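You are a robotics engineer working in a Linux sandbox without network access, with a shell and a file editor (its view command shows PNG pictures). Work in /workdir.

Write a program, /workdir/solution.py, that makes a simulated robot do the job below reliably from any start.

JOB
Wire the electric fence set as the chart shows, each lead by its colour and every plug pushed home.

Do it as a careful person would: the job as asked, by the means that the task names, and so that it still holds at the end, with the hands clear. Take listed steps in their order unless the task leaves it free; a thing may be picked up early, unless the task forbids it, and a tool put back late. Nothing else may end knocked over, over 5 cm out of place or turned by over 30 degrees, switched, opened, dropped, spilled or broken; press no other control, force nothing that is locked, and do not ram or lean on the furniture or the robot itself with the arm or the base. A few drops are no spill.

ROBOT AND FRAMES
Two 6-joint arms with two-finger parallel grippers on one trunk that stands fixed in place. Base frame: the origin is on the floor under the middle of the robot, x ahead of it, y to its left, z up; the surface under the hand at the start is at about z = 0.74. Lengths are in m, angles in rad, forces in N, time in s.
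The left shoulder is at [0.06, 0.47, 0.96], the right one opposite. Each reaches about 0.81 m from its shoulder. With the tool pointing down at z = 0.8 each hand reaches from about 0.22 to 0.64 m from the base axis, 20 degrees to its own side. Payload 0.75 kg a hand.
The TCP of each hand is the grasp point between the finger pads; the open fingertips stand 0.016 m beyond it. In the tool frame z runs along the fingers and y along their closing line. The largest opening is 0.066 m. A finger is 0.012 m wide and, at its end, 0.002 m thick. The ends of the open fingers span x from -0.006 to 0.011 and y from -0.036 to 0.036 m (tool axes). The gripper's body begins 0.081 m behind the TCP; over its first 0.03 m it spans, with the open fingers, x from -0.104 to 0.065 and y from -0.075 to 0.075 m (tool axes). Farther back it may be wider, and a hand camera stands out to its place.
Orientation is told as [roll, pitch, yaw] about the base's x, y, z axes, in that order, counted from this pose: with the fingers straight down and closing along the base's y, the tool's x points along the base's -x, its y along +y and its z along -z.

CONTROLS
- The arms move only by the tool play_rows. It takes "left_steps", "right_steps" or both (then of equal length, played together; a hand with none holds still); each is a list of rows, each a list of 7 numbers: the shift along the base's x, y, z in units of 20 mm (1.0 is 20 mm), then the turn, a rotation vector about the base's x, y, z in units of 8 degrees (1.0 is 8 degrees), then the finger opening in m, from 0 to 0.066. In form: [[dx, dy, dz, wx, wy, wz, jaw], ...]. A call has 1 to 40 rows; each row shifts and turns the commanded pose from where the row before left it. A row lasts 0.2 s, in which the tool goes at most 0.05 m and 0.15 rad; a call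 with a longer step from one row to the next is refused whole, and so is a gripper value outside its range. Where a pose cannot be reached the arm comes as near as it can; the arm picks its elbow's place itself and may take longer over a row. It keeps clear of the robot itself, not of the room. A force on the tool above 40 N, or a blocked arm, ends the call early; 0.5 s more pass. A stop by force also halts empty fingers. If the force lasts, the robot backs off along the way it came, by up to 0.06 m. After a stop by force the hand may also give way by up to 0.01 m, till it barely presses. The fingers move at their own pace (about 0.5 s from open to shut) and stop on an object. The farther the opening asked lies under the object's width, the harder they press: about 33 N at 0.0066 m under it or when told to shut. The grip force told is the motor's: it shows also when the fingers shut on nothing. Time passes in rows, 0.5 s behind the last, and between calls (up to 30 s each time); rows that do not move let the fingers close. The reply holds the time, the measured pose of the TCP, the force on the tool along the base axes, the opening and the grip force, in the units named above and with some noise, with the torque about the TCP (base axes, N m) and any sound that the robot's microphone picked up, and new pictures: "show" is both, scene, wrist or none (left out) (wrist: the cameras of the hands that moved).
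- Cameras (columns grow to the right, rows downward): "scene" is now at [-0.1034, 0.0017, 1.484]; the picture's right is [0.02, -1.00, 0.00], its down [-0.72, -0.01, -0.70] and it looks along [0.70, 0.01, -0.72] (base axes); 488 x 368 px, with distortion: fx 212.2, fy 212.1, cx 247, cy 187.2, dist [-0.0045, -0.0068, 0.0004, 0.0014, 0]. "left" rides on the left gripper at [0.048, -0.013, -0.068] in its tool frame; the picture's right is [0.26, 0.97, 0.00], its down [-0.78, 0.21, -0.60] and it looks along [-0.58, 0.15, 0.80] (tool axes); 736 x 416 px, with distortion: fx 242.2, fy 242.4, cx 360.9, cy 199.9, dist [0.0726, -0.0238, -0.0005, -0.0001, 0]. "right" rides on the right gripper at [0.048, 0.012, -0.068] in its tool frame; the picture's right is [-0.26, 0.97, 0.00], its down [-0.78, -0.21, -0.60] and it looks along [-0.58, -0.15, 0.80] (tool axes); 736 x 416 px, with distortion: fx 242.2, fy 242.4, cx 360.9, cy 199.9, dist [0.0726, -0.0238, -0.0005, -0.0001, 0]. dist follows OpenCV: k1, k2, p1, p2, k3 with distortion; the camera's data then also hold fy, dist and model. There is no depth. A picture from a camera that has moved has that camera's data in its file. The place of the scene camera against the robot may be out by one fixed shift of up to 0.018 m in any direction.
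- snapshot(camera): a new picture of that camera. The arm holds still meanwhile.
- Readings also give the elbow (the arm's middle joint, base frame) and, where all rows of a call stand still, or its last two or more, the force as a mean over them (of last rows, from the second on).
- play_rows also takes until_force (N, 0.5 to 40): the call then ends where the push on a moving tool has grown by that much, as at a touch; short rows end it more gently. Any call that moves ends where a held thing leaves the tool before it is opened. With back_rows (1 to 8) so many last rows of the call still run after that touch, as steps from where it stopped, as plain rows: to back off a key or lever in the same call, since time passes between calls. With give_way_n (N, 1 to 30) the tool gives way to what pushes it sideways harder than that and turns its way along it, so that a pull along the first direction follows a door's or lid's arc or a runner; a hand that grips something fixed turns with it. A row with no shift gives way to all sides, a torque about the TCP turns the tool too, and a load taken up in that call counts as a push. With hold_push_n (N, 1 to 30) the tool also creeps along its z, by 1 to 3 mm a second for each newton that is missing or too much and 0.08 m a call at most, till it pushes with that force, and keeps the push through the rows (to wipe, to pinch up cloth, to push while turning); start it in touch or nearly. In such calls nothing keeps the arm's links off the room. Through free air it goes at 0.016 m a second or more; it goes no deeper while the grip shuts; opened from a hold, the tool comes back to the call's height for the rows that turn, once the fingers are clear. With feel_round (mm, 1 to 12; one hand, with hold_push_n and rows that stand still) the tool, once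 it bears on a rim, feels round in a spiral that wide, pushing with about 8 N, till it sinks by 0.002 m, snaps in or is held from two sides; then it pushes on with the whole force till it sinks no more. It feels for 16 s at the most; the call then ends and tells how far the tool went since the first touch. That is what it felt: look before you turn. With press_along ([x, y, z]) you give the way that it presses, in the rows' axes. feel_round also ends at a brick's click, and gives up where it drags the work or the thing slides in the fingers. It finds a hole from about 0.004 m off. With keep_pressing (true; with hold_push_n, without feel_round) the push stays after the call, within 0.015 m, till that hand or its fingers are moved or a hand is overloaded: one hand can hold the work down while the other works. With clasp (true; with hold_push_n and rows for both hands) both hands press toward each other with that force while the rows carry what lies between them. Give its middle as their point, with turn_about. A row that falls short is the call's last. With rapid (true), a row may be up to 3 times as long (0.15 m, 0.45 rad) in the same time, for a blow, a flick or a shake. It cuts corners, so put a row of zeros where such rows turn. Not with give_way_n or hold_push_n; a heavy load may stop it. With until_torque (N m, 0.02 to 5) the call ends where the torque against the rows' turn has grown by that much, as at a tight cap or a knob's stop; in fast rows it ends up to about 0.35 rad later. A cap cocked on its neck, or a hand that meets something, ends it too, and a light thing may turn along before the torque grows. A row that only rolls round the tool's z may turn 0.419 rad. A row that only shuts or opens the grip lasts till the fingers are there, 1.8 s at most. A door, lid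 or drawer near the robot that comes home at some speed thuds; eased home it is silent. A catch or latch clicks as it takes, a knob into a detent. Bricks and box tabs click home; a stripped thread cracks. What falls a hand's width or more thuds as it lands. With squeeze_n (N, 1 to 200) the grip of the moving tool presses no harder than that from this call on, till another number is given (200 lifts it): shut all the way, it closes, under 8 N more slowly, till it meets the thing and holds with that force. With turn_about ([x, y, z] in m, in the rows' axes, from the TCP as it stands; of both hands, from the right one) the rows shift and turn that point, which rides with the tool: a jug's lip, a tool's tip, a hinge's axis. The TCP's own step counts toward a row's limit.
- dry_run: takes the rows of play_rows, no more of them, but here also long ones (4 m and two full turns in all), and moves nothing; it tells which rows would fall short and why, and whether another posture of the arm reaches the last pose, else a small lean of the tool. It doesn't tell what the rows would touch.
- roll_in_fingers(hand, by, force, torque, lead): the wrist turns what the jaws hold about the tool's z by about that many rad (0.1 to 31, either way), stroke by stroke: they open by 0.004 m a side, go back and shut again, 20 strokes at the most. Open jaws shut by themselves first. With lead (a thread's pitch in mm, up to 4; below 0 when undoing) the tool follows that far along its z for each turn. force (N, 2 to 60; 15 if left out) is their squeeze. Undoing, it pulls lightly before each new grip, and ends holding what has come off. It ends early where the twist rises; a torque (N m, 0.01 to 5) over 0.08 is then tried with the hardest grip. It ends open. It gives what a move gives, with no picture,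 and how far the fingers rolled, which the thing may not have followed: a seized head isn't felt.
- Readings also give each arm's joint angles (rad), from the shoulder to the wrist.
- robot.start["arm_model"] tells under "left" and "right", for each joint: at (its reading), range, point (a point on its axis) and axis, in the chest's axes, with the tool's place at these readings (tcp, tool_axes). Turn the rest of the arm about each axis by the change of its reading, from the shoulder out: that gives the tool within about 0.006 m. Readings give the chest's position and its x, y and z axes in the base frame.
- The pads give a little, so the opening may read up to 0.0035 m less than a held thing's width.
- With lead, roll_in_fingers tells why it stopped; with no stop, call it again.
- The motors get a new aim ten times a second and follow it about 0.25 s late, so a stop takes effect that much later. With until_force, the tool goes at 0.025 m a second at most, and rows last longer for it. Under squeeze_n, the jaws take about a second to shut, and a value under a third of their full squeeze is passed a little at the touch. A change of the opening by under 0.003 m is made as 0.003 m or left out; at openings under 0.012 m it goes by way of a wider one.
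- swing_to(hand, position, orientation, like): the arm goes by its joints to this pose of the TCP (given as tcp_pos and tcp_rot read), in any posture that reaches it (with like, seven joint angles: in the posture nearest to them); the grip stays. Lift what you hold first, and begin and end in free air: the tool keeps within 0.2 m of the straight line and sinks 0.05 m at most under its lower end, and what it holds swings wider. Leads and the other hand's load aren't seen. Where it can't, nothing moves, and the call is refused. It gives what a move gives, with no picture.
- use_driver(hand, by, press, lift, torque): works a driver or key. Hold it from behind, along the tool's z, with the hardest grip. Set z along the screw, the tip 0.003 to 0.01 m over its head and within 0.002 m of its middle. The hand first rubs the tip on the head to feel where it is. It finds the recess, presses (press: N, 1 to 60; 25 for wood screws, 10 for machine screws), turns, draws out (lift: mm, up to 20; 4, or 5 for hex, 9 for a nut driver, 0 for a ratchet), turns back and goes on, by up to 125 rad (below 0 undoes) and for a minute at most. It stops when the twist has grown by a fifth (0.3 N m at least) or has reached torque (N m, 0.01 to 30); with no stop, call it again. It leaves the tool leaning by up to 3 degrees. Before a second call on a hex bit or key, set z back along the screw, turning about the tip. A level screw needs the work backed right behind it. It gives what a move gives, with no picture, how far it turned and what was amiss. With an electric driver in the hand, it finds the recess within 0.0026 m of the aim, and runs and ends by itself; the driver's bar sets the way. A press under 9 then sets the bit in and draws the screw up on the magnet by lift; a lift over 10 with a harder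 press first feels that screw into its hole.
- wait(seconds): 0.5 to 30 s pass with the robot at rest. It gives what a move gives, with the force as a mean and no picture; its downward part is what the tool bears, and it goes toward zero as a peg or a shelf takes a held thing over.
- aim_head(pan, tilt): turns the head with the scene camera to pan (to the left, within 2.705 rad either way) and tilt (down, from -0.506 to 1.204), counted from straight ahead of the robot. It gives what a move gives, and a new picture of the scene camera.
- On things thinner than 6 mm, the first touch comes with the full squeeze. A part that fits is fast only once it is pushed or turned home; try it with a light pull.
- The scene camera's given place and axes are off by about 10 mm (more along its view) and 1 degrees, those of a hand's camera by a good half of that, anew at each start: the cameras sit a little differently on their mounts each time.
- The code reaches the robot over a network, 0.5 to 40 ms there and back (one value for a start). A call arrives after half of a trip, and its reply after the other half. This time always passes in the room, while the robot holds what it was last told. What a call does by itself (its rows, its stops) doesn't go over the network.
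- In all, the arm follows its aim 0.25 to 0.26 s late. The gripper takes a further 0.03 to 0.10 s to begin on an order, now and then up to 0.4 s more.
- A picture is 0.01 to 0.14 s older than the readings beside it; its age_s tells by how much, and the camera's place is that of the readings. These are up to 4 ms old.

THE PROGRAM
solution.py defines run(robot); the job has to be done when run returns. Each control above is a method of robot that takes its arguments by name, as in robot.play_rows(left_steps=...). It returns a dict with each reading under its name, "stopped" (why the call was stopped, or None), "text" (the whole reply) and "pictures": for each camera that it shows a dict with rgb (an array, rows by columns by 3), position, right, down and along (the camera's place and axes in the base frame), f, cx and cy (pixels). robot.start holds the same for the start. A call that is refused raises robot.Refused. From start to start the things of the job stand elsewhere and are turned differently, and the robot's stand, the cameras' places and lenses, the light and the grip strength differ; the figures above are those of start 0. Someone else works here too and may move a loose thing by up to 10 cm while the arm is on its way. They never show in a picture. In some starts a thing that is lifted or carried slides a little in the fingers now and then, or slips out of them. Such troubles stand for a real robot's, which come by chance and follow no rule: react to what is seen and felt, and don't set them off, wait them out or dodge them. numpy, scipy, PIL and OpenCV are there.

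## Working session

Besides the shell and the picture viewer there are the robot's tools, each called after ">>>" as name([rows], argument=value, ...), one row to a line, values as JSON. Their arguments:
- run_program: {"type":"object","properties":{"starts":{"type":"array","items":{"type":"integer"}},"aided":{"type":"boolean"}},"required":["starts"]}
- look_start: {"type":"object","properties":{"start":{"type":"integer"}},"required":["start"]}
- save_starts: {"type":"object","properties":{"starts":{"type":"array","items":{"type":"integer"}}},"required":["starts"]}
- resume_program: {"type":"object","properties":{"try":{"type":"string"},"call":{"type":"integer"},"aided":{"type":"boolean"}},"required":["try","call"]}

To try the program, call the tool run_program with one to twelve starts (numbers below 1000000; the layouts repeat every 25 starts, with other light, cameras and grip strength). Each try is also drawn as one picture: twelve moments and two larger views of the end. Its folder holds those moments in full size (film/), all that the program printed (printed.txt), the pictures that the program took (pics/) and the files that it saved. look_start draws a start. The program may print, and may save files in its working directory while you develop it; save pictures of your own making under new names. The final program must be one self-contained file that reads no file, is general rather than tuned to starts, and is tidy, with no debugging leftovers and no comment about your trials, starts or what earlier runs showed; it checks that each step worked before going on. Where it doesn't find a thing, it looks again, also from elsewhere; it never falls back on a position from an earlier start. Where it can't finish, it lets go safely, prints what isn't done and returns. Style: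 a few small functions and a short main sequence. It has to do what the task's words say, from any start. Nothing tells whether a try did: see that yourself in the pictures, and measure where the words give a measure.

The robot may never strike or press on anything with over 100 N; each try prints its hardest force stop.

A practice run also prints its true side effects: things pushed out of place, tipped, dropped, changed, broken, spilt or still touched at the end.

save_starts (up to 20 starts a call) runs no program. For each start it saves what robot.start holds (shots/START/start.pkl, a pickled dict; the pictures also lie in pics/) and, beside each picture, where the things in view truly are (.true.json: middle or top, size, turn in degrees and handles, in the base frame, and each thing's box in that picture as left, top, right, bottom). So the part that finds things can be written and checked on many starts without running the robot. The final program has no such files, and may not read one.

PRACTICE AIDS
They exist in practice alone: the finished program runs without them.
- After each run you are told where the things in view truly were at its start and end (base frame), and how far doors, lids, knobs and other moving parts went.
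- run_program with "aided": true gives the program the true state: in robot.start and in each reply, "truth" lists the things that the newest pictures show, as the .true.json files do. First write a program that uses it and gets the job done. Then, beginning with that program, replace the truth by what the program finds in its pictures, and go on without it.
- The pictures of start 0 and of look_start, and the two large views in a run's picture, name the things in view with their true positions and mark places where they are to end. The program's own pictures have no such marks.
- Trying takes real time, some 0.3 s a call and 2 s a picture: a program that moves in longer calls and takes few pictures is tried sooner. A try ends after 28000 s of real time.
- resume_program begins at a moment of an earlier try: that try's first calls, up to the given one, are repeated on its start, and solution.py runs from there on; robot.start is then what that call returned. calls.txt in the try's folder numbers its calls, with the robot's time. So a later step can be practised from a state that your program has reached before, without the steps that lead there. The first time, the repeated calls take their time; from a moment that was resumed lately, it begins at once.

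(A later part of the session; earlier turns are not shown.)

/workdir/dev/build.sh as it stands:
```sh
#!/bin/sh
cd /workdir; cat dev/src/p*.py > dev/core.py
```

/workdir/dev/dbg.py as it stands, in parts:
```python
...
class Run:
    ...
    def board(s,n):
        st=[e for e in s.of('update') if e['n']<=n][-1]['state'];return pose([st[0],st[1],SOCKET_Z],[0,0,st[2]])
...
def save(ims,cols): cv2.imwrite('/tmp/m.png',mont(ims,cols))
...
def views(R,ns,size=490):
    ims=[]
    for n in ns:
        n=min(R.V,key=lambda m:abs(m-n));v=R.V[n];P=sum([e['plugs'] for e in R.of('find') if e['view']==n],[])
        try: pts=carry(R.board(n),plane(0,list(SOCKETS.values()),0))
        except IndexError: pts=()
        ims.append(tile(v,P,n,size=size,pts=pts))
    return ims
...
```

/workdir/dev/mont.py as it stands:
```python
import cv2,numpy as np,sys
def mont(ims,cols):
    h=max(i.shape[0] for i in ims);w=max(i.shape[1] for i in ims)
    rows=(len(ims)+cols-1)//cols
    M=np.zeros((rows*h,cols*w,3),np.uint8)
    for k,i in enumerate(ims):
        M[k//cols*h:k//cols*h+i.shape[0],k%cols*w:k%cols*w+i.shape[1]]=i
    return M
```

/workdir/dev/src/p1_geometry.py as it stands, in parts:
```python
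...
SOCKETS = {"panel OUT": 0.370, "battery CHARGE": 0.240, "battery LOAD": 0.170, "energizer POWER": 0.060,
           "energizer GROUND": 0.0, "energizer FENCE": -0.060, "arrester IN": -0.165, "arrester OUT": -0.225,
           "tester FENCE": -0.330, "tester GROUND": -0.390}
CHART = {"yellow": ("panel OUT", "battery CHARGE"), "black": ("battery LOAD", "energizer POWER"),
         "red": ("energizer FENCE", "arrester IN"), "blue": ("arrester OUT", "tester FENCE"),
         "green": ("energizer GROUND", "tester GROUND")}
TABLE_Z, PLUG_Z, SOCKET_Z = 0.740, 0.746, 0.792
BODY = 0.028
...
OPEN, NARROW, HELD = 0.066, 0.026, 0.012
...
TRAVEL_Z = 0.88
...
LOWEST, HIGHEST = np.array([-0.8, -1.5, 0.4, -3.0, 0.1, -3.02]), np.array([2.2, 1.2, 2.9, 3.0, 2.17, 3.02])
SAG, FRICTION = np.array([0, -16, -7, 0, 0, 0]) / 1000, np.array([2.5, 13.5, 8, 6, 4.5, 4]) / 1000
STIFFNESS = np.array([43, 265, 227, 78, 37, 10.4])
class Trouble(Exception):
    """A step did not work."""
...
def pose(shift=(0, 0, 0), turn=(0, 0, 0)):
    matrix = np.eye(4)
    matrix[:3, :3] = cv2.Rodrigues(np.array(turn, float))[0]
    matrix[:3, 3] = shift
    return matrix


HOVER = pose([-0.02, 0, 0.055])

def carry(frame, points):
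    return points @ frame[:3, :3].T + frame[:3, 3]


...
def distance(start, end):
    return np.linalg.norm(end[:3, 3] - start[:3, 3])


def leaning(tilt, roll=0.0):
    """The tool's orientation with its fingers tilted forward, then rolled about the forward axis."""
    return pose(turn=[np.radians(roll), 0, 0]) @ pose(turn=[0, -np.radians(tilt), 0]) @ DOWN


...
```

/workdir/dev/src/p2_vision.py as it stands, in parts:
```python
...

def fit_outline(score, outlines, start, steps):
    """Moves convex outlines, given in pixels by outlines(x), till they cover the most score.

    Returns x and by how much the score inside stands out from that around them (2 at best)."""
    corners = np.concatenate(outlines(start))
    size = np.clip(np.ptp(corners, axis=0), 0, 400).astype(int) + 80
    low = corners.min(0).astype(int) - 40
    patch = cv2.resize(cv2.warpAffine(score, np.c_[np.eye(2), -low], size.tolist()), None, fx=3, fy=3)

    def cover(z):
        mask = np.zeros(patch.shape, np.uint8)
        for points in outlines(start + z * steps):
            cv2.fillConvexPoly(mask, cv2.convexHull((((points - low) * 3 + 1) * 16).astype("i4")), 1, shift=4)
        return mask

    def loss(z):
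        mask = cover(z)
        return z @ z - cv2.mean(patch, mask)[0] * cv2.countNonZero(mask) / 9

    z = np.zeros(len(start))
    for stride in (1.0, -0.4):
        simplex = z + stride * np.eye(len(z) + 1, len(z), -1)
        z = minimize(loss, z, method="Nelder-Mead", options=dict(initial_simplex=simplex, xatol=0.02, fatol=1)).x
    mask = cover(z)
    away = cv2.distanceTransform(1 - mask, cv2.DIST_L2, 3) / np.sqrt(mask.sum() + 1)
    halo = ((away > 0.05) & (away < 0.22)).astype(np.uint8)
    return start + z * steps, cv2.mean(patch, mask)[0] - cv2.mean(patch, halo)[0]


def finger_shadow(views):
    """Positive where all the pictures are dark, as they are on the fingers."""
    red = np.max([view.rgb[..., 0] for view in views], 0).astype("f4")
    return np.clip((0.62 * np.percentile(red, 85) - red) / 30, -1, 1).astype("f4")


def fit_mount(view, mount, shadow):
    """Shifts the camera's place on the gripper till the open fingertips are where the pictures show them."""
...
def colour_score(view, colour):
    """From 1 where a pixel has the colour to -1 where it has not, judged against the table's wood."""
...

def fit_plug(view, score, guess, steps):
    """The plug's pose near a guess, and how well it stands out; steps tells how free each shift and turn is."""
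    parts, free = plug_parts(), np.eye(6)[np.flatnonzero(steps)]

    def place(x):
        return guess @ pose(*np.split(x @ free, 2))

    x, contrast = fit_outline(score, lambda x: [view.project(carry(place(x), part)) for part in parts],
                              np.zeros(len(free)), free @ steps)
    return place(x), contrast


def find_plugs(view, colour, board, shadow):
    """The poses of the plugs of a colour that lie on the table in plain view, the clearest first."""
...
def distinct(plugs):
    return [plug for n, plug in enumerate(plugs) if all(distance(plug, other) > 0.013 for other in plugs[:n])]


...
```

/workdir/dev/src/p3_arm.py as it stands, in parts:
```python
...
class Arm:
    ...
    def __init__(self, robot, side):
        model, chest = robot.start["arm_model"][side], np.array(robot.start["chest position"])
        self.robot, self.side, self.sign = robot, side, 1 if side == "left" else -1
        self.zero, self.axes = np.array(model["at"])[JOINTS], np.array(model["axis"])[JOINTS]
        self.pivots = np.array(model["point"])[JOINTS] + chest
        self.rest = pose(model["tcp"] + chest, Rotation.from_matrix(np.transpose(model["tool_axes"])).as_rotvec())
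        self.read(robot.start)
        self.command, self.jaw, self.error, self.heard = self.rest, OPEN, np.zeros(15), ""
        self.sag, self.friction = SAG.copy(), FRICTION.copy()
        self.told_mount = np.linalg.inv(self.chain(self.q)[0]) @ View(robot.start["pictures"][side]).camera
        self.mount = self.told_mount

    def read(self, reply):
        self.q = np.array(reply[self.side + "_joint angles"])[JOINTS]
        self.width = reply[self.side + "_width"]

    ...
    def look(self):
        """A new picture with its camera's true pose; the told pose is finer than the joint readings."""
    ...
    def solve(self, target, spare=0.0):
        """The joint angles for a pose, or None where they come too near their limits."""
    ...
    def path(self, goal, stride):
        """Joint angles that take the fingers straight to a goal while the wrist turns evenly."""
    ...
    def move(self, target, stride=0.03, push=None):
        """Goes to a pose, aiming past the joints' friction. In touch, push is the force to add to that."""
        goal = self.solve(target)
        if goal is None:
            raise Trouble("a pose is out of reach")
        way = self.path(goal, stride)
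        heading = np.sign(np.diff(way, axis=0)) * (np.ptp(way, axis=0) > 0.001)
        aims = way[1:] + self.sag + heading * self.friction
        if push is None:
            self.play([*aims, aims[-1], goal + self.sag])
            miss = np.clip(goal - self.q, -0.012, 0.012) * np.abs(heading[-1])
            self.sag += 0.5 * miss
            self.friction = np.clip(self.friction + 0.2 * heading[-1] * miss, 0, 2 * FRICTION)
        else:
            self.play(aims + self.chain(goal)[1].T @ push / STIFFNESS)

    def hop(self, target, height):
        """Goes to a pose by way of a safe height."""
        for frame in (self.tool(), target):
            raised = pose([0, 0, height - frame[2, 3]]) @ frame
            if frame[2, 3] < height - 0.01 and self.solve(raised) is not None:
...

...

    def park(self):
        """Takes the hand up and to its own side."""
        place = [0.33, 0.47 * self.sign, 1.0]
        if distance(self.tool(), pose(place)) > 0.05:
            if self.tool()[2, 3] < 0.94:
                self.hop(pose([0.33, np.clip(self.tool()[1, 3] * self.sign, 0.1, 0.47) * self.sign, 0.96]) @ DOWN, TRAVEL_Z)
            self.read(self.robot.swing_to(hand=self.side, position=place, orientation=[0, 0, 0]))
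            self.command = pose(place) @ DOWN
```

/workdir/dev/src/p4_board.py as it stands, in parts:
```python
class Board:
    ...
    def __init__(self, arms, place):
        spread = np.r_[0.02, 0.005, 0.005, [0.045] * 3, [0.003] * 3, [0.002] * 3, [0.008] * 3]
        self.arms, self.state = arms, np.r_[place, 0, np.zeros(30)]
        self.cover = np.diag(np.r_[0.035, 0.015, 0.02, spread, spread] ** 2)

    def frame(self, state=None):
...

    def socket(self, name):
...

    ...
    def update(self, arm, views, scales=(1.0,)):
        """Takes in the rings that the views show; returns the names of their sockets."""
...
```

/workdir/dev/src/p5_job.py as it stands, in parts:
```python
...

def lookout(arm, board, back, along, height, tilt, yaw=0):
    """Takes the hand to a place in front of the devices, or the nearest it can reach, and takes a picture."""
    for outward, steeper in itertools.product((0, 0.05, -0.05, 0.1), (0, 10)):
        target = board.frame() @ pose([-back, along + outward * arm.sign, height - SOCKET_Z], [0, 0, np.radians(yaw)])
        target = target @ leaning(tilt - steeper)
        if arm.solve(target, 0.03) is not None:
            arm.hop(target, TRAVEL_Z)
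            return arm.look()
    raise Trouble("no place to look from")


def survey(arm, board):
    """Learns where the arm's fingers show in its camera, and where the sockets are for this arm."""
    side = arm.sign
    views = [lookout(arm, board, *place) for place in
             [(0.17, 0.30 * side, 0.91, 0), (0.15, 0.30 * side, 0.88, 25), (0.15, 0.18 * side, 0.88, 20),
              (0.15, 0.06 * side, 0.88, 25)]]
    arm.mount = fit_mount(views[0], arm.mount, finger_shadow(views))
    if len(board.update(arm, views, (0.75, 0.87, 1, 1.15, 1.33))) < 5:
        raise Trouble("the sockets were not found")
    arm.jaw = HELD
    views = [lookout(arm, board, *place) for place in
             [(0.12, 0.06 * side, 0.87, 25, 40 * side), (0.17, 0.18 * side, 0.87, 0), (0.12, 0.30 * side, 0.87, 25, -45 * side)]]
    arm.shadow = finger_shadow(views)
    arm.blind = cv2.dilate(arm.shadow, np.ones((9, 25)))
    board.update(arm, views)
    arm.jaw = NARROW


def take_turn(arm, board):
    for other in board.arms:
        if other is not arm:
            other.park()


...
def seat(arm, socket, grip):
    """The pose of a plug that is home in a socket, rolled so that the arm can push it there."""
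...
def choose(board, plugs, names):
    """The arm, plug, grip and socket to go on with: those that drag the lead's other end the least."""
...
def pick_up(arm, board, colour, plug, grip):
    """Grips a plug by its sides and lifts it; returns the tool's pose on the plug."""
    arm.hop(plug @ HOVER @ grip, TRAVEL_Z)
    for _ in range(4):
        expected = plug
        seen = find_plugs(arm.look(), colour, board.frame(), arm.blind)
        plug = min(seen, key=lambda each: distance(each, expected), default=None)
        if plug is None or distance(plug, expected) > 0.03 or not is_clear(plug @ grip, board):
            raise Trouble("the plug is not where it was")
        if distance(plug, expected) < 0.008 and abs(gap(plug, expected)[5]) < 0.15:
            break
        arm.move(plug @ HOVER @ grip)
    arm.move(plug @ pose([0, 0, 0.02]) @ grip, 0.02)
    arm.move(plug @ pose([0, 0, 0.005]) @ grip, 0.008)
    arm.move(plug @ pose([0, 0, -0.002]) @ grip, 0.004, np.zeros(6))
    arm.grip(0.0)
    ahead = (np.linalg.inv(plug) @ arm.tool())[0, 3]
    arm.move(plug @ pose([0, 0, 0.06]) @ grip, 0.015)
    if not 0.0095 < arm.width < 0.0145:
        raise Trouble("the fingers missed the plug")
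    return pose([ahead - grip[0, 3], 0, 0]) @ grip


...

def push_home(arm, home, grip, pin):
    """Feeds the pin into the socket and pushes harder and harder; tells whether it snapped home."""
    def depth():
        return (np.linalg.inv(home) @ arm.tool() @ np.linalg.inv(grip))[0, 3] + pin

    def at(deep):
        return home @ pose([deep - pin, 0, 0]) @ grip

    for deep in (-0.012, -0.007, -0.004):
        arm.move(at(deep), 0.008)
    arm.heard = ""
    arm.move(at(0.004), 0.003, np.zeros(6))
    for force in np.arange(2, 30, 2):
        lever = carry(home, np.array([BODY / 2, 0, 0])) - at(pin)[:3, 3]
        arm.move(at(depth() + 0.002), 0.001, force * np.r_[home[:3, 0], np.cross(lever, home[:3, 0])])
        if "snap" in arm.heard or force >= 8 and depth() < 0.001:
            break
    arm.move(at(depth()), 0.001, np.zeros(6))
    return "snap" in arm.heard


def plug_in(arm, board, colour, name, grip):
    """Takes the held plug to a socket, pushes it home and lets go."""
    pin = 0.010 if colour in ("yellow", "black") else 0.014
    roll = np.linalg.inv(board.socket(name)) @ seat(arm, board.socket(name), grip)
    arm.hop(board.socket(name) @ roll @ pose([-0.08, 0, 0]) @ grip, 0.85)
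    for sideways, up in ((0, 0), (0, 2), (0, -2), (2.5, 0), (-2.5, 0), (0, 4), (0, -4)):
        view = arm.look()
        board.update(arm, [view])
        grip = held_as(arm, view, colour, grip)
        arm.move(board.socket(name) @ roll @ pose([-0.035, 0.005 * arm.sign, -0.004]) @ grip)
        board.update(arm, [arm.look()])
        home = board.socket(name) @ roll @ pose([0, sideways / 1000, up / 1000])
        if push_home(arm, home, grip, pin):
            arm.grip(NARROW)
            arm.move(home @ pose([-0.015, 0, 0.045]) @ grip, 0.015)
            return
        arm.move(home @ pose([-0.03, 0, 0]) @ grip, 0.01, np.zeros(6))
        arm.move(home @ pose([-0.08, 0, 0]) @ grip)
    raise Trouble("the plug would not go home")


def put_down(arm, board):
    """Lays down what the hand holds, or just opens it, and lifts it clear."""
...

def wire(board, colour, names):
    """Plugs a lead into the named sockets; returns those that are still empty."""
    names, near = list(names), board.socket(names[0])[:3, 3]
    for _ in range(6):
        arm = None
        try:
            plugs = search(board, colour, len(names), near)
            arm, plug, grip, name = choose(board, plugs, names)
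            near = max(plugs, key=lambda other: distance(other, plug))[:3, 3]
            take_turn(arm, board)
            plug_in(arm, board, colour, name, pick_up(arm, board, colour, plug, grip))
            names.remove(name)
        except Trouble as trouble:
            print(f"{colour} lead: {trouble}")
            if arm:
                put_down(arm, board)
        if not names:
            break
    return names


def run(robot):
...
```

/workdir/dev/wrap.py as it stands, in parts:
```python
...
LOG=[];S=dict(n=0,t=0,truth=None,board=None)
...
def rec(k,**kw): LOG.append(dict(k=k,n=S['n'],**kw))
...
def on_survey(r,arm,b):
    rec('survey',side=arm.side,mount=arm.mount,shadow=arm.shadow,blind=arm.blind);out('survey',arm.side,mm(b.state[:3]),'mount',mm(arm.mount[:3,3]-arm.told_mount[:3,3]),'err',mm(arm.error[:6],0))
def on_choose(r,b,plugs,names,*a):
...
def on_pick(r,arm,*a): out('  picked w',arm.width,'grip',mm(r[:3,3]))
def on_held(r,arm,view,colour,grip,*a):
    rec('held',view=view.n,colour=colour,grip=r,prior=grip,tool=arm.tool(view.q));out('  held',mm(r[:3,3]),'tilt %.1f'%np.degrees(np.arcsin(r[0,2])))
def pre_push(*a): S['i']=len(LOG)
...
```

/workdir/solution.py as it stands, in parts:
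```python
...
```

View /tmp/m.png

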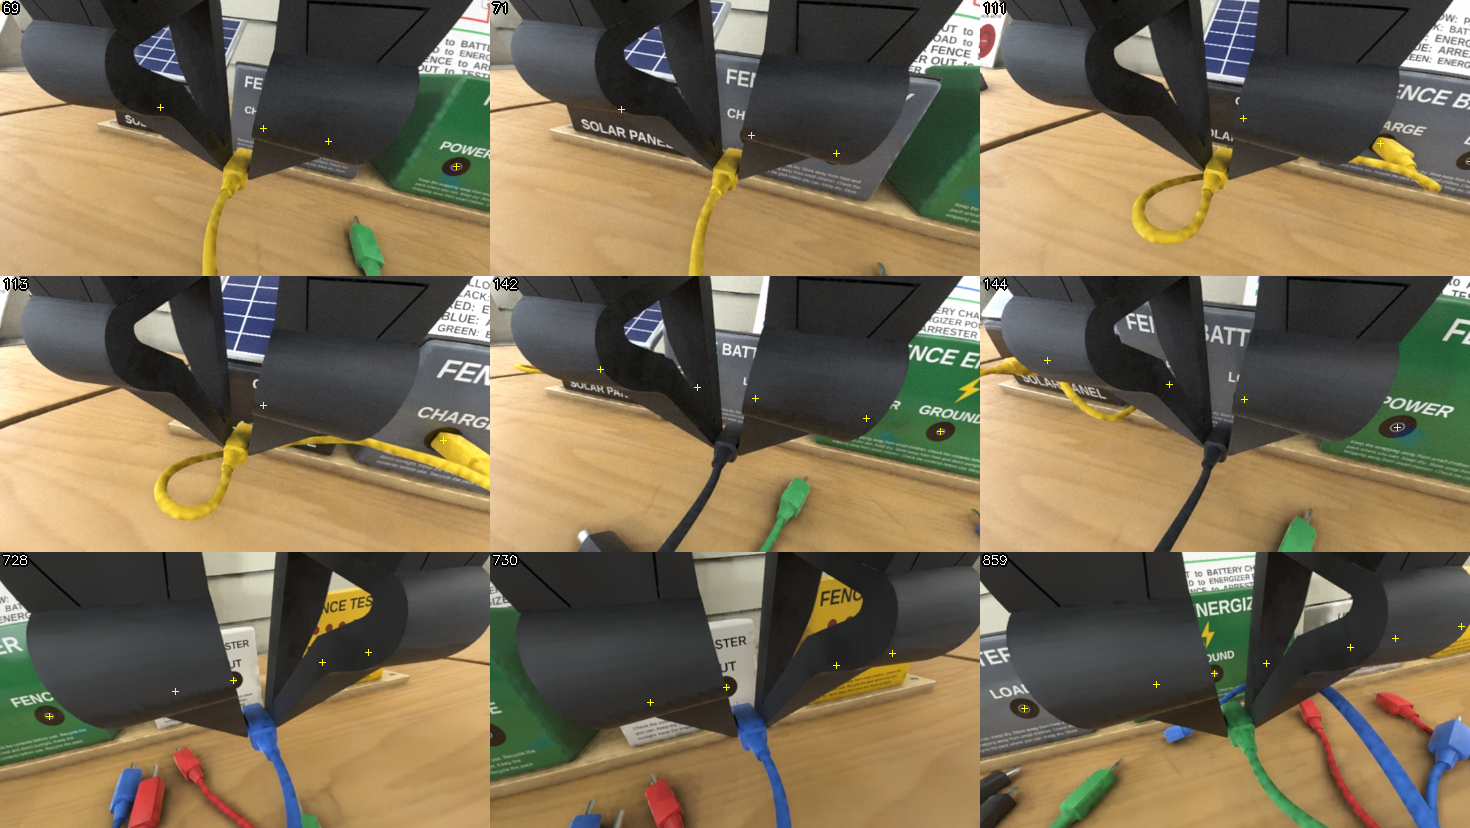

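```bash
cd /workdir/dev; ls -l --time-style=full-iso ../runs/014_start*/D.pkl ../runs/014_start*/solution.py| cut -c30-; python3 - <<'E'
from dbg import *
R=Run(13);ns=[]
L=open(R.dir+'/printed.txt').read().split('\n')
for a,b in zip(L,L[1:]):
    if 'choose' in a and ('not where' in b or 'missed' in b):
        n=int(a.split('|')[0]);ns.append(min(m for m in R.V if m>n));print(a[:120],b)
save(views(R,ns[:12],400),4)
E
```

```text
3 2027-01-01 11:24:29.704464633 +0000 ../runs/014_start0/D.pkl
0 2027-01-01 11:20:14.311755556 +0000 ../runs/014_start0/solution.py
3 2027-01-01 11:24:23.311542194 +0000 ../runs/014_start3/D.pkl
0 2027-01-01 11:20:14.633782467 +0000 ../runs/014_start3/solution.py
89|179 choose ['(0.348 0.058 -53)'] -> left (0.348 0.058 -53) panel OUT tilt 25 yellow lead: the plug is not where it was
166|300 choose ['(0.406 0.087 5)', '(0.357 0.121 84)'] -> left (0.357 0.121 84) battery LOAD tilt 30 black lead: the plug is not where it was
751|1292 choose ['(0.429 -0.218 0)', '(0.406 -0.314 -7)'] -> right (0.429 -0.218 0) arrester OUT tilt 30 blue lead: the fingers missed the plug
791|1369 choose ['(0.406 -0.314 -7)', '(0.428 -0.208 2)'] -> right (0.428 -0.208 2) arrester OUT tilt 30 blue lead: the fingers missed the plug
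804|1393 choose ['(0.406 -0.314 -9)', '(0.427 -0.200 7)'] -> right (0.427 -0.200 7) arrester OUT tilt 30 blue lead: the fingers missed the plug
883|1543 choose ['(0.411 -0.078 40)', '(0.426 0.017 -19)'] -> right (0.426 0.017 -19) energizer GROUND tilt 30 green lead: the plug is not where it was
904|1589 choose ['(0.411 -0.078 39)', '(0.425 0.017 -21)'] -> right (0.425 0.017 -21) energizer GROUND tilt 25 green lead: the plug is not where it was
1049|1887 choose ['(0.413 -0.074 -36)'] -> right (0.413 -0.074 -36) energizer GROUND tilt 30 green lead: the plug is not where it was
1132|2074 choose ['(0.412 -0.074 -37)'] -> right (0.412 -0.074 -37) energizer GROUND tilt 30 green lead: the plug is not where it was
```

View /tmp/m.png

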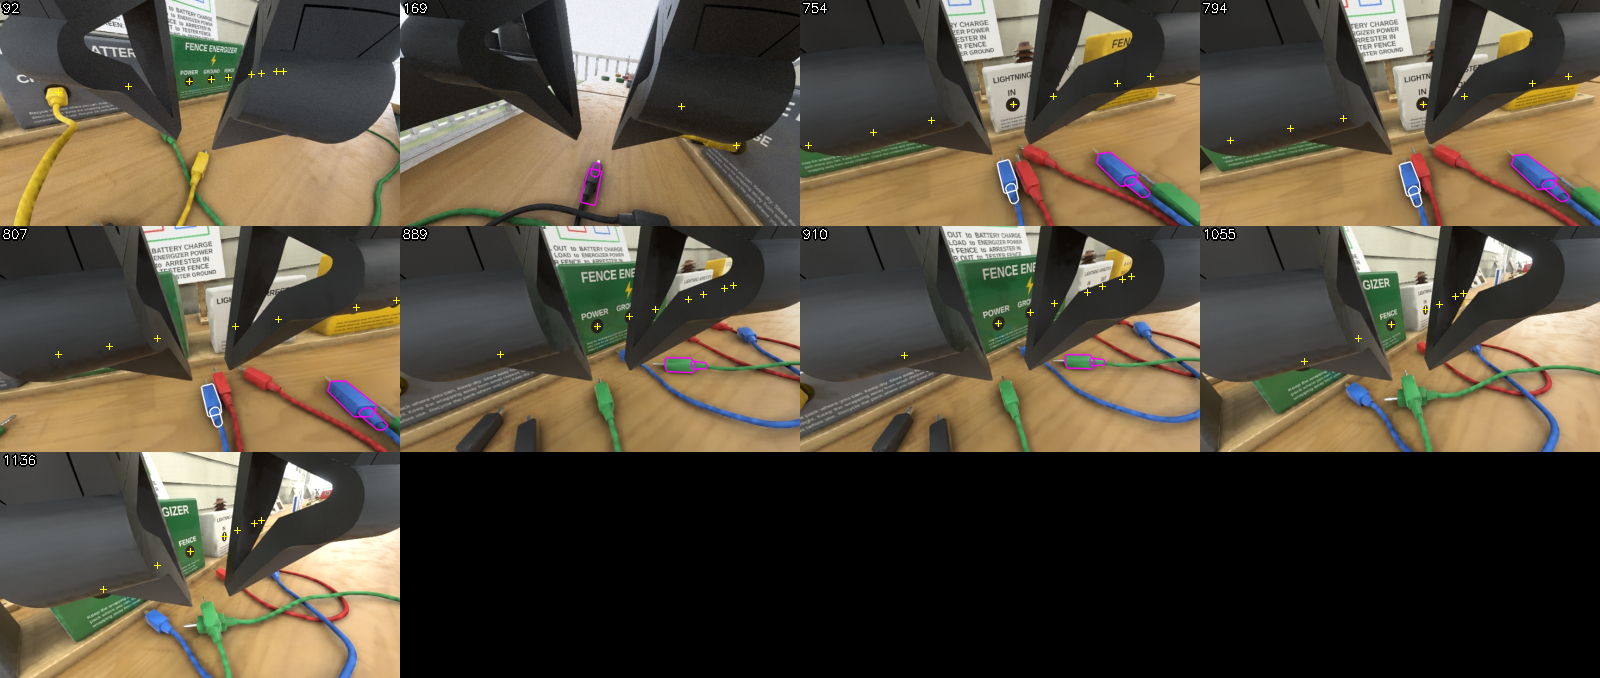

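```bash
cd /workdir; python3 - <<'E'
import re
def sub(f,a,b):
    s=open('dev/src/'+f).read();assert a in s,a;open('dev/src/'+f,'w').write(s.replace(a,b))
sub('p1_geometry.py','HOVER = pose([-0.02, 0, 0.055])','HOVER = pose([-0.014, 0, 0.06])')
sub('p2_vision.py','''def fit_outline(score, outlines, start, steps):''','''def fit_outline(score, outlines, start, steps, doubt=1):''')
sub('p2_vision.py','return z @ z - cv2.mean','return doubt * z @ z - cv2.mean')
sub('p2_vision.py','def fit_plug(view, score, guess, steps):','def fit_plug(view, score, guess, steps, doubt=1):')
sub('p2_vision.py','np.zeros(len(free)), free @ steps)','np.zeros(len(free)), free @ steps, doubt)')
sub('p3_arm.py','''            self.sag += 0.5 * miss
            self.friction = np.clip(self.friction + 0.2 * heading[-1] * miss, 0, 2 * FRICTION)''','''            self.sag += 0.4 * miss
            self.friction = np.clip(self.friction + 0.1 * heading[-1] * miss, 0.4 * FRICTION, 1.4 * FRICTION)''')
sub('p1_geometry.py','np.array([2.5, 13.5, 8, 6, 4.5, 4])','np.array([2.7, 12, 7.5, 4.5, 3.5, 3.5])')
sub('p4_board.py','np.r_[0.035, 0.015, 0.02, spread, spread]','np.r_[0.035, 0.015, 0.01, spread, spread]')
sub('p3_arm.py','''        self.sag, self.friction = SAG.copy(), FRICTION.copy()
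''','''        self.sag, self.friction, self.shadows = SAG.copy(), FRICTION.copy(), {}
''')
s=open('dev/src/p5_job.py').read()
def fn(name,new):
    global s
    m=re.search(r'^def %s\(.*?(?=^def |\Z)'%name,s,re.S|re.M);s=s[:m.start()]+new.strip('\n')+'\n\n\n'+s[m.end():]
fn('lookout','''
def lookout(arm, board, back, along, height, tilt, yaw=0):
    """Takes the hand to a place in front of the devices, or to one near it, and takes a picture."""
    for outward, steeper in itertools.product((0, 0.05, -0.05, 0.1), (0, 10)):
        target = board.frame() @ pose([-back, along + outward * arm.sign, height - SOCKET_Z], [0, 0, np.radians(yaw)])
        target = target @ leaning(tilt - steeper)
        if arm.solve(target, 0.03) is not None:
            arm.hop(target, min(height, TRAVEL_Z))
            return arm.look()
    raise Trouble("no place to look from")
''')
fn('survey','''
def survey(arm, board):
    """Learns where the arm's fingers show in its camera and where the sockets are; notes the plugs that it sees."""
    def tour(jaw, *places):
        arm.jaw = jaw
        views = [lookout(arm, board, back, along * arm.sign, height, tilt, yaw * arm.sign)
                 for back, along, height, tilt, yaw in places]
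        arm.shadows[jaw] = finger_shadow(views)
        return views

    wide = tour(OPEN, (0.17, 0.3, 0.91, 0, 0), (0.15, 0.3, 0.88, 25, 0), (0.15, 0.18, 0.88, 20, 0), (0.15, 0.06, 0.88, 25, 0))
    arm.mount = fit_mount(wide[0], arm.mount, arm.shadows[OPEN])
    if len(board.update(arm, wide, (0.75, 0.87, 1, 1.15, 1.33))) < 5:
        raise Trouble("the sockets were not found")
    tour(HELD, (0.17, 0.06, 0.86, 0, 0), (0.17, 0.12, 0.86, 0, 0))
    narrow = tour(NARROW, (0.08, 0.06, 0.85, 20, 40), (0.16, 0.18, 0.9, 0, 0), (0.08, 0.3, 0.85, 20, -45))
    board.update(arm, narrow)
    for view, colour in itertools.product(wide + narrow, CHART):
        shadow = arm.shadows[OPEN if view in wide else NARROW]
        board.plugs[colour] = distinct(board.plugs[colour] + find_plugs(view, colour, board.frame(), shadow))
''')
fn('search','''
def search(board, colour, names):
    """Looks over the table, first where it last saw them, till it has seen a loose plug for each named socket."""
    hints = [carry(np.linalg.inv(board.frame()), plug[:3, 3])[:2] for plug in board.plugs[colour]]
    middle = np.mean(hints or [[-0.1, SOCKETS[names[0]]]], 0)
    grid = sorted(itertools.product((-0.07, -0.15, -0.23), np.arange(-0.48, 0.5, 0.16)),
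                  key=lambda place: np.linalg.norm(place - middle))
    plugs = []
    for x, y in hints + grid:
        if len(plugs) < len(names) and all(distance(plug, board.frame() @ pose([x, y, -0.046])) > 0.02 for plug in plugs):
            arm = max(board.arms, key=lambda arm: arm.sign * (y + board.state[1]) + 0.1 * (not arm.is_parked()))
            take_turn(arm, board)
            try:
                view = lookout(arm, board, 0.04 - x, y, 0.91, 15)
            except Trouble:
                continue
            board.update(arm, [view])
            plugs = distinct(plugs + find_plugs(view, colour, board.frame(), arm.shadows[NARROW]))
    board.plugs[colour] = plugs
    return plugs
''')
s=s.replace("arm.blind","arm.shadows[NARROW]")
s=s.replace("arm.move(plug @ pose([0, 0, -0.002]) @ grip, 0.004, np.zeros(6))","arm.move(plug @ pose([0, 0, -0.003]) @ grip, 0.004, np.zeros(6))")
fn('held_as','''
def held_as(arm, board, colour, name, grip):
    """The tool's pose on the held plug, from two pictures of it against the table."""
    views = [lookout(arm, board, back, SOCKETS[name] + step, 0.83, 5) for back, step in ((0.135, 0.015), (0.12, -0.015))]
    score = np.minimum(*[colour_score(view, colour) for view in views]) * (arm.shadows[HELD] < 0)
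    tool = arm.tool(views[1].q)
    plug, contrast = fit_plug(views[1], score, tool @ np.linalg.inv(grip), [0.003, 0.0007, 0.0015, 0, 0.03, 0], 15)
    if contrast < 0.5 or not 0.0095 < arm.width < 0.0145:
        raise Trouble("the plug is not in the fingers")
    return np.linalg.inv(plug) @ tool
''')
fn('push_home','''
def push_home(arm, home, grip, pin):
    """Feeds the pin into the socket and pushes harder and harder; tells whether it snapped home."""
    def tip():
        return (np.linalg.inv(home) @ arm.tool() @ np.linalg.inv(grip))[:3, 3] + [pin, 0, 0]

    def at(deep):
        return home @ pose([deep - pin, 0, 0]) @ grip

    for deep in (-0.013, -0.009, -0.007, -0.005, -0.004, -0.003):
        arm.move(at(deep), 0.015)
        if deep > -0.008 and np.linalg.norm(tip()[1:]) < 0.0008:
            break
    arm.heard = ""
    lever = carry(home, np.array([BODY / 2, 0, 0])) - at(pin)[:3, 3]
    try:
        arm.move(at(0.003), 0.003, np.zeros(6))
        for force in range(2, 26, 2):
            arm.move(at(tip()[0] + 0.002), 0.001, force * np.r_[home[:3, 0], np.cross(lever, home[:3, 0])])
            if "snap" in arm.heard or force >= 6 and tip()[0] < 0.002:
                break
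    except Trouble:
        pass
    arm.move(at(tip()[0]), 0.001, np.zeros(6))
    return "snap" in arm.heard
''')
fn('plug_in','''
def plug_in(arm, board, colour, name, grip):
    """Takes the held plug to a socket, pushes it home and lets go."""
    pin = 0.010 if colour in ("yellow", "black") else 0.014
    roll = np.linalg.inv(board.socket(name)) @ seat(arm, board.socket(name), grip)
    for misses in ([(0, 0), (0, 2), (0, -2)], [(0, 0), (2, 0), (-2, 0)]):
        grip = held_as(arm, board, colour, name, grip)
        for side in (0.03, -0.03):
            arm.move(board.socket(name) @ pose([-0.03, side, 0.045]) @ roll @ grip)
            board.update(arm, [arm.look()])
        for sideways, up in misses:
            home = board.socket(name) @ pose([0, sideways / 1000, up / 1000]) @ roll
            if push_home(arm, home, grip, pin):
                arm.grip(NARROW)
                arm.move(home @ pose([-0.015, 0, 0.045]) @ grip, 0.015)
                return
            arm.move(home @ pose([-0.022, 0, 0]) @ grip, 0.01, np.zeros(6))
    raise Trouble("the plug would not go home")
''')
fn('wire','''
def wire(board, colour, names):
    """Plugs a lead into the named sockets; returns those that are still empty."""
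    names = list(names)
    for _ in range(4):
        arm = None
        try:
            plugs = search(board, colour, names)
            arm, plug, grip, name = choose(board, plugs, names)
            board.plugs[colour] = [other for other in plugs if other is not plug]
            take_turn(arm, board)
            plug_in(arm, board, colour, name, pick_up(arm, board, colour, plug, grip))
            names.remove(name)
        except Trouble as trouble:
            print(f"{colour} lead: {trouble}")
            if arm:
                put_down(arm, board)
        if not names:
            break
    return names
''')
open('dev/src/p5_job.py','w').write(s)
sub('p4_board.py','''        self.cover = np.diag(np.r_''','''        self.plugs = {colour: [] for colour in CHART}
        self.cover = np.diag(np.r_''')
sub('p3_arm.py','''    def park(self):
        """Takes the hand up and to its own side."""
        place = [0.33, 0.47 * self.sign, 1.0]
        if distance(self.tool(), pose(place)) > 0.05:
''','''    def is_parked(self):
        return distance(self.tool(), pose([0.33, 0.47 * self.sign, 1.0])) < 0.05

    def park(self):
        """Takes the hand up and to its own side."""
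        place = [0.33, 0.47 * self.sign, 1.0]
        if not self.is_parked():
''')
s=open('dev/wrap.py').read()
s=s.replace("shadow=arm.shadow,blind=arm.blind","shadow=arm.shadows[core.HELD],shadows=arm.shadows")
s=s.replace("""def on_held(r,arm,view,colour,grip,*a):
    rec('held',view=view.n,""","""def on_held(r,arm,board,colour,name,grip,*a):
    V=[e['view'] for e in LOG if e['k']=='view'][-2:];view=V[1]
    rec('held',view=view.n,views=[v.n for v in V],""")
open('dev/wrap.py','w').write(s)
E
sh dev/build.sh; cat > solution.py <<'E'
import sys;sys.path.insert(0,'/workdir/dev')
from wrap import run
E
python3 -c "import solution"
```

```text
(no output)
```

>>> run_program(starts=[0,3,18], aided=true)

```text
start 0: the program ran to its end; ended at 510 s after 276 calls; force stops 4, the hardest at 40 N; side effects: fe red lead a is still touched; picture: runs/015_start0/film.png
truly, at the start (base frame, m): yellow lead middle [0.248, -0.026, 0.745]; yellow plug middle [0.332, 0.027, 0.746], turned -87.0 degrees; yellow plug middle [0.344, -0.064, 0.746], turned -85.0 degrees; black lead middle [0.233, 0.152, 0.743]; black plug middle [0.304, 0.226, 0.746], turned -71.0 degrees; black plug middle [0.334, 0.137, 0.746], turned -71.0 degrees; red lead middle [0.339, -0.25, 0.744]; red plug middle [0.37, -0.141, 0.747], turned -40.0 degrees; red plug middle [0.447, -0.241, 0.746], turned -57.0 degrees; blue lead middle [0.341, -0.155, 0.743]; blue plug middle [0.434, -0.108, 0.746], turned -90.0 degrees; blue plug middle [0.434, -0.202, 0.746], turned -90.0 degrees; green lead middle [0.253, -0.107, 0.742]; green plug middle [0.426, 0.057, 0.746], turned -97.0 degrees; green plug middle [0.375, -0.311, 0.746], turned -98.0 degrees
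truly, at the end (base frame, m): yellow lead middle [0.454, 0.246, 0.817]; yellow plug middle [0.486, 0.28, 0.792], turned 90.0 degrees; yellow plug middle [0.485, 0.151, 0.792], turned -93.0 degrees; black lead middle [0.381, 0.059, 0.781]; black plug middle [0.486, 0.08, 0.792], turned -90.0 degrees; black plug middle [0.375, 0.13, 0.746], turned -50.0 degrees; red lead middle [0.372, -0.264, 0.768]; red plug middle [0.484, -0.255, 0.793], turned -89.0 degrees; red plug middle [0.439, -0.285, 0.749], turned -77.0 degrees; blue lead middle [0.341, -0.155, 0.743]; blue plug middle [0.434, -0.108, 0.746], turned -90.0 degrees; blue plug middle [0.434, -0.202, 0.746], turned -90.0 degrees; green lead middle [0.253, -0.107, 0.742]; green plug middle [0.426, 0.057, 0.746], turned -98.0 degrees; green plug middle [0.375, -0.311, 0.746], turned -98.0 degrees; scrap tray middle [0.475, 0.8, 0.755], turned -90.0 degrees
on the tool passed its limit at 40 N (the readings are from after the
red lead: stopped in row 4 (right hand): the force on the tool passed its limit at 40 N (the readings are from after the stop); the commanded pose is now the measured one
276|510    *  stopped in row 3 (right hand): the force on the tool passed its limit at 40 N (the readings are from after the
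Traceback (most recent call last):
  File "/workdir/dev/core.py", line 628, in wire
    plug_in(arm, board, colour, name, pick_up(arm, board, colour, plug, grip))
    ~~~~~~~^^^^^^^^^^^^^^^^^^^^^^^^^^^^^^^^^^^^^^^^^^^^^^^^^^^^^^^^^^^^^^^^^^^
  File "/workdir/dev/core.py", line 604, in plug_in
    arm.move(home @ pose([-0.022, 0, 0]) @ grip, 0.01, np.zeros(6))
    ~~~~~~~~^^^^^^^^^^^^^^^^^^^^^^^^^^^^^^^^^^^^^^^^^^^^^^^^^^^^^^^
  File "/workdir/dev/wrap.py", line 25, in g
    r=f(*a,**k)
  File "/workdir/dev/core.py", line 343, in move
    self.play(aims + self.chain(goal)[1].T @ push / STIFFNESS)
    ~~~~~~~~~^^^^^^^^^^^^^^^^^^^^^^^^^^^^^^^^^^^^^^^^^^^^^^^^^
  File "/workdir/dev/core.py", line 326, in play
    raise Trouble(reply["stopped"] or "a pose is out of reach")
core.Trouble: stopped in row 4 (right hand): the force on the tool passed its limit at 40 N (the readings are from after the stop); the commanded pose is now the measured one

During handling of the above exception, another exception occurred:

Traceback (most recent call last):
  File "/workdir/dev/wrap.py", line 54, in run
    try: (main or core.run)(Proxy(robot))
         ~~~~~~~~~~~~~~~~~~^^^^^^^^^^^^^^
  File "/workdir/dev/core.py", line 648, in run
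    for name in wire(board, colour, names):
                ~~~~^^^^^^^^^^^^^^^^^^^^^^
  File "/workdir/dev/core.py", line 633, in wire
    put_down(arm, board)
    ~~~~~~~~^^^^^^^^^^^^
  File "/workdir/dev/core.py", line 613, in put_down
    arm.hop(spot, 0.82)
    ~~~~~~~^^^^^^^^^^^^
  File "/workdir/dev/core.py", line 350, in hop
    self.move(raised)
    ~~~~~~~~~^^^^^^^^
  File "/workdir/dev/wrap.py", line 25, in g
    r=f(*a,**k)
  File "/workdir/dev/core.py", line 338, in move
    self.play([*aims, aims[-1], goal + self.sag])
    ~~~~~~~~~^^^^^^^^^^^^^^^^^^^^^^^^^^^^^^^^^^^^
  File "/workdir/dev/core.py", line 326, in play
    raise Trouble(reply["stopped"] or "a pose is out of reach")
core.Trouble: stopped in row 3 (right hand): the force on the tool passed its limit at 40 N (the readings are from after the stop); the commanded pose is now the measured one
276|510 real 617 s

start 3: the program ran to its end; ended at 529 s after 320 calls; force stops 0; side effects: none; picture: runs/015_start3/film.png
truly, at the start (base frame, m): yellow lead middle [0.376, 0.196, 0.743]; yellow plug middle [0.435, 0.278, 0.746], turned -63.0 degrees; yellow plug middle [0.478, 0.195, 0.746], turned -63.0 degrees; black lead middle [0.31, 0.422, 0.743]; black plug middle [0.41, 0.404, 0.746], turned -128.0 degrees; black plug middle [0.353, 0.329, 0.746], turned -128.0 degrees; red lead middle [0.328, -0.094, 0.743]; red plug middle [0.407, -0.027, 0.747], turned -77.0 degrees; red plug middle [0.429, -0.117, 0.746], turned -76.0 degrees; blue lead middle [0.397, -0.036, 0.743]; blue plug middle [0.485, 0.018, 0.746], turned -86.0 degrees; blue plug middle [0.492, -0.075, 0.746], turned -85.0 degrees; green lead middle [0.327, -0.074, 0.743]; green plug middle [0.468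, 0.115, 0.746], turned -88.0 degrees; green plug middle [0.481, -0.255, 0.746], turned -89.0 degrees
truly, at the end (base frame, m): yellow lead middle [0.444, 0.33, 0.764]; yellow plug middle [0.501, 0.292, 0.748], turned -150.0 degrees; yellow plug middle [0.534, 0.3, 0.792], turned -90.0 degrees; black lead middle [0.484, 0.148, 0.826]; black plug middle [0.535, 0.229, 0.792], turned -88.0 degrees; black plug middle [0.535, 0.12, 0.792], turned -38.0 degrees; red lead middle [0.503, -0.028, 0.778]; red plug middle [0.538, -0.105, 0.792], turned -90.0 degrees; red plug middle [0.538, 0.0, 0.792], turned -89.0 degrees; blue lead middle [0.454, -0.196, 0.763]; blue plug middle [0.538, -0.165, 0.792], turned -90.0 degrees; blue plug middle [0.47, -0.126, 0.748], turned 7.0 degrees; green lead middle [0.344, 0.058, 0.749]; green plug middle [0.467, 0.115, 0.746], turned -98.0 degrees; green plug middle [0.538, 0.06, 0.792], turned -90.0 degrees; tall standard middle [0.525, -0.771, 0.826], turned -90.0 degrees
o plug lies within reach
yellow lead: no plug lies within reach
Not done: the yellow lead is not in panel OUT.
91|169 choose ['(0.409 0.407 -37)', '(0.351 0.333 -37)'] -> left (0.409 0.407 -37) battery LOAD tilt 30
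99|191   picked w 0.012 grip [-2.8 0.0 12.0]
105|204   held [-5.6 -0.4 12.7] tilt 31.2
121|224    * snap 
122|225   push True pre [-0.7 0.0] depth 0:2.2 2:3.9 4:5.1 6:6.0 8:6.9 10:7.3 12:9.4 14:11.7 0:11.1 end [0.8 -1.7]
127|234 choose ['(0.422 0.276 97)'] -> left (0.422 0.276 97) energizer POWER tilt 30
135|251   picked w 0.012 grip [-4.0 0.0 12.0]
140|259   held [-11.4 -0.8 8.0] tilt 31.7
156|279    * snap 
157|280   push True pre [0.4 -0.3] depth 0:-0.4 2:0.6 4:1.8 6:3.3 8:4.6 10:7.5 0:7.4 end [1.6 -1.6]
164|297 choose ['(0.423 -0.119 13)', '(0.401 -0.028 14)'] -> right (0.401 -0.028 14) arrester IN tilt 30
172|308   picked w 0.012 grip [-1.0 0.0 12.0]
177|314   held [-2.1 0.2 14.2] tilt 31.3
193|334    * snap 
194|335   push True pre [-0.6 0.3] depth 0:2.8 2:4.8 4:7.9 6:9.8 8:10.8 10:10.8 12:14.5 0:14.1 end [-0.5 -1.1]
199|342 choose ['(0.496 -0.162 7)'] -> right (0.496 -0.162 7) energizer FENCE tilt 30
207|354   picked w 0.012 grip [-1.0 0.0 12.0]
212|362   held [-3.0 0.0 13.2] tilt 30.8
226|380    * snap stopped in row 3 (right hand): the arm was blocked; the commanded pose is now the measured one
227|381   push True pre [0.5 0.4] depth 0:2.2 2:4.5 4:7.0 6:9.7 8:11.7 10:14.3 0:15.6 end [-0.4 -1.1]
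232|388 choose ['(0.487 -0.076 2)', '(0.478 0.018 6)'] -> right (0.478 0.018 6) arrester OUT tilt 30
240|400   picked w 0.012 grip [-2.1 0.0 12.0]
245|406   held [-3.3 -0.1 13.6] tilt 30.9
259|424    * snap 
260|425   push True pre [0.1 0.6] depth 0:2.0 2:4.2 4:6.0 6:8.6 8:10.5 10:12.0 12:15.7 0:15.9 end [-0.2 -0.7]
blue lead: no plug lies within reach
blue lead: no plug lies within reach
blue lead: no plug lies within reach
Not done: the blue lead is not in tester FENCE.
275|451 choose ['(0.475 -0.255 -0)', '(0.463 0.115 2)'] -> right (0.475 -0.255 -0) energizer GROUND tilt 30
285|473   picked w 0.012 grip [-4.1 0.0 12.0]
290|483   held [-4.9 0.0 13.7] tilt 30.7
306|503    * snap stopped in row 3 (right hand): the arm was blocked; the commanded pose is now the measured one
307|504   push True pre [1.2 0.9] depth 0:1.8 2:5.2 4:7.0 6:11.1 8:13.4 0:16.5 end [-0.3 0.2]
green lead: no plug lies within reach
green lead: no plug lies within reach
green lead: no plug lies within reach
Not done: the green lead is not in tester GROUND.
320|528 real 759 s

start 18: the program ran to its end; ended at 451 s after 229 calls; force stops 9, the hardest at 60 N; side effects: fe red lead b is still touched; picture: runs/015_start18/film.png
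truly, at the start (base frame, m): yellow lead middle [0.256, 0.183, 0.743]; yellow plug middle [0.35, 0.214, 0.747], turned -101.0 degrees; yellow plug middle [0.338, 0.114, 0.746], turned -106.0 degrees; black lead middle [0.27, 0.257, 0.744]; black plug middle [0.325, 0.339, 0.746], turned -63.0 degrees; black plug middle [0.375, 0.259, 0.746], turned -64.0 degrees; red lead middle [0.266, -0.21, 0.743]; red plug middle [0.364, -0.178, 0.746], turned -99.0 degrees; red plug middle [0.35, -0.271, 0.746], turned -99.0 degrees; blue lead middle [0.293, -0.091, 0.743]; blue plug middle [0.377, -0.03, 0.746], turned -81.0 degrees; blue plug middle [0.392, -0.123, 0.746], turned -81.0 degrees; green lead middle [0.24, -0.161, 0.742]; green plug middle [0.397, 0.016, 0.746], turned -93.0 degrees; green plug middle [0.377, -0.354, 0.746], turned -93.0 degrees
truly, at the end (base frame, m): yellow lead middle [0.316, 0.257, 0.761]; yellow plug middle [0.369, 0.273, 0.752], turned -98.0 degrees; yellow plug middle [0.434, 0.251, 0.792], turned -92.0 degrees; black lead middle [0.3, 0.299, 0.744]; black plug middle [0.36, 0.376, 0.746], turned -67.0 degrees; black plug middle [0.404, 0.299, 0.746], turned -63.0 degrees; red lead middle [0.329, -0.131, 0.778]; red plug middle [0.379, -0.168, 0.749], turned -149.0 degrees; red plug middle [0.433, -0.155, 0.793], turned -89.0 degrees; blue lead middle [0.293, -0.091, 0.742]; blue plug middle [0.377, -0.03, 0.746], turned -81.0 degrees; blue plug middle [0.392, -0.123, 0.746], turned -81.0 degrees; green lead middle [0.24, -0.161, 0.742]; green plug middle [0.397, 0.016, 0.746], turned -93.0 degrees; green plug middle [0.377, -0.354, 0.746], turned -93.0 degrees
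on the tool passed its limit at 42 N (the readings are from after the
red lead: stopped in row 3 (right hand): the force on the tool passed its limit at 42 N (the readings are from after the stop); the commanded pose is now the measured one
229|451    *  stopped in row 3 (right hand): the force on the tool passed its limit at 40 N (the readings are from after the
Traceback (most recent call last):
  File "/workdir/dev/core.py", line 628, in wire
    plug_in(arm, board, colour, name, pick_up(arm, board, colour, plug, grip))
    ~~~~~~~^^^^^^^^^^^^^^^^^^^^^^^^^^^^^^^^^^^^^^^^^^^^^^^^^^^^^^^^^^^^^^^^^^^
  File "/workdir/dev/core.py", line 604, in plug_in
    arm.move(home @ pose([-0.022, 0, 0]) @ grip, 0.01, np.zeros(6))
    ~~~~~~~~^^^^^^^^^^^^^^^^^^^^^^^^^^^^^^^^^^^^^^^^^^^^^^^^^^^^^^^
  File "/workdir/dev/wrap.py", line 25, in g
    r=f(*a,**k)
  File "/workdir/dev/core.py", line 343, in move
    self.play(aims + self.chain(goal)[1].T @ push / STIFFNESS)
    ~~~~~~~~~^^^^^^^^^^^^^^^^^^^^^^^^^^^^^^^^^^^^^^^^^^^^^^^^^
  File "/workdir/dev/core.py", line 326, in play
    raise Trouble(reply["stopped"] or "a pose is out of reach")
core.Trouble: stopped in row 3 (right hand): the force on the tool passed its limit at 42 N (the readings are from after the stop); the commanded pose is now the measured one

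During handling of the above exception, another exception occurred:

Traceback (most recent call last):
  File "/workdir/dev/wrap.py", line 54, in run
    try: (main or core.run)(Proxy(robot))
         ~~~~~~~~~~~~~~~~~~^^^^^^^^^^^^^^
  File "/workdir/dev/core.py", line 648, in run
    for name in wire(board, colour, names):
                ~~~~^^^^^^^^^^^^^^^^^^^^^^
  File "/workdir/dev/core.py", line 633, in wire
    put_down(arm, board)
    ~~~~~~~~^^^^^^^^^^^^
  File "/workdir/dev/core.py", line 613, in put_down
    arm.hop(spot, 0.82)
    ~~~~~~~^^^^^^^^^^^^
  File "/workdir/dev/core.py", line 350, in hop
    self.move(raised)
    ~~~~~~~~~^^^^^^^^
  File "/workdir/dev/wrap.py", line 25, in g
    r=f(*a,**k)
  File "/workdir/dev/core.py", line 338, in move
    self.play([*aims, aims[-1], goal + self.sag])
    ~~~~~~~~~^^^^^^^^^^^^^^^^^^^^^^^^^^^^^^^^^^^^
  File "/workdir/dev/core.py", line 326, in play
    raise Trouble(reply["stopped"] or "a pose is out of reach")
core.Trouble: stopped in row 3 (right hand): the force on the tool passed its limit at 40 N (the readings are from after the stop); the commanded pose is now the measured one
229|451 real 573 s
```

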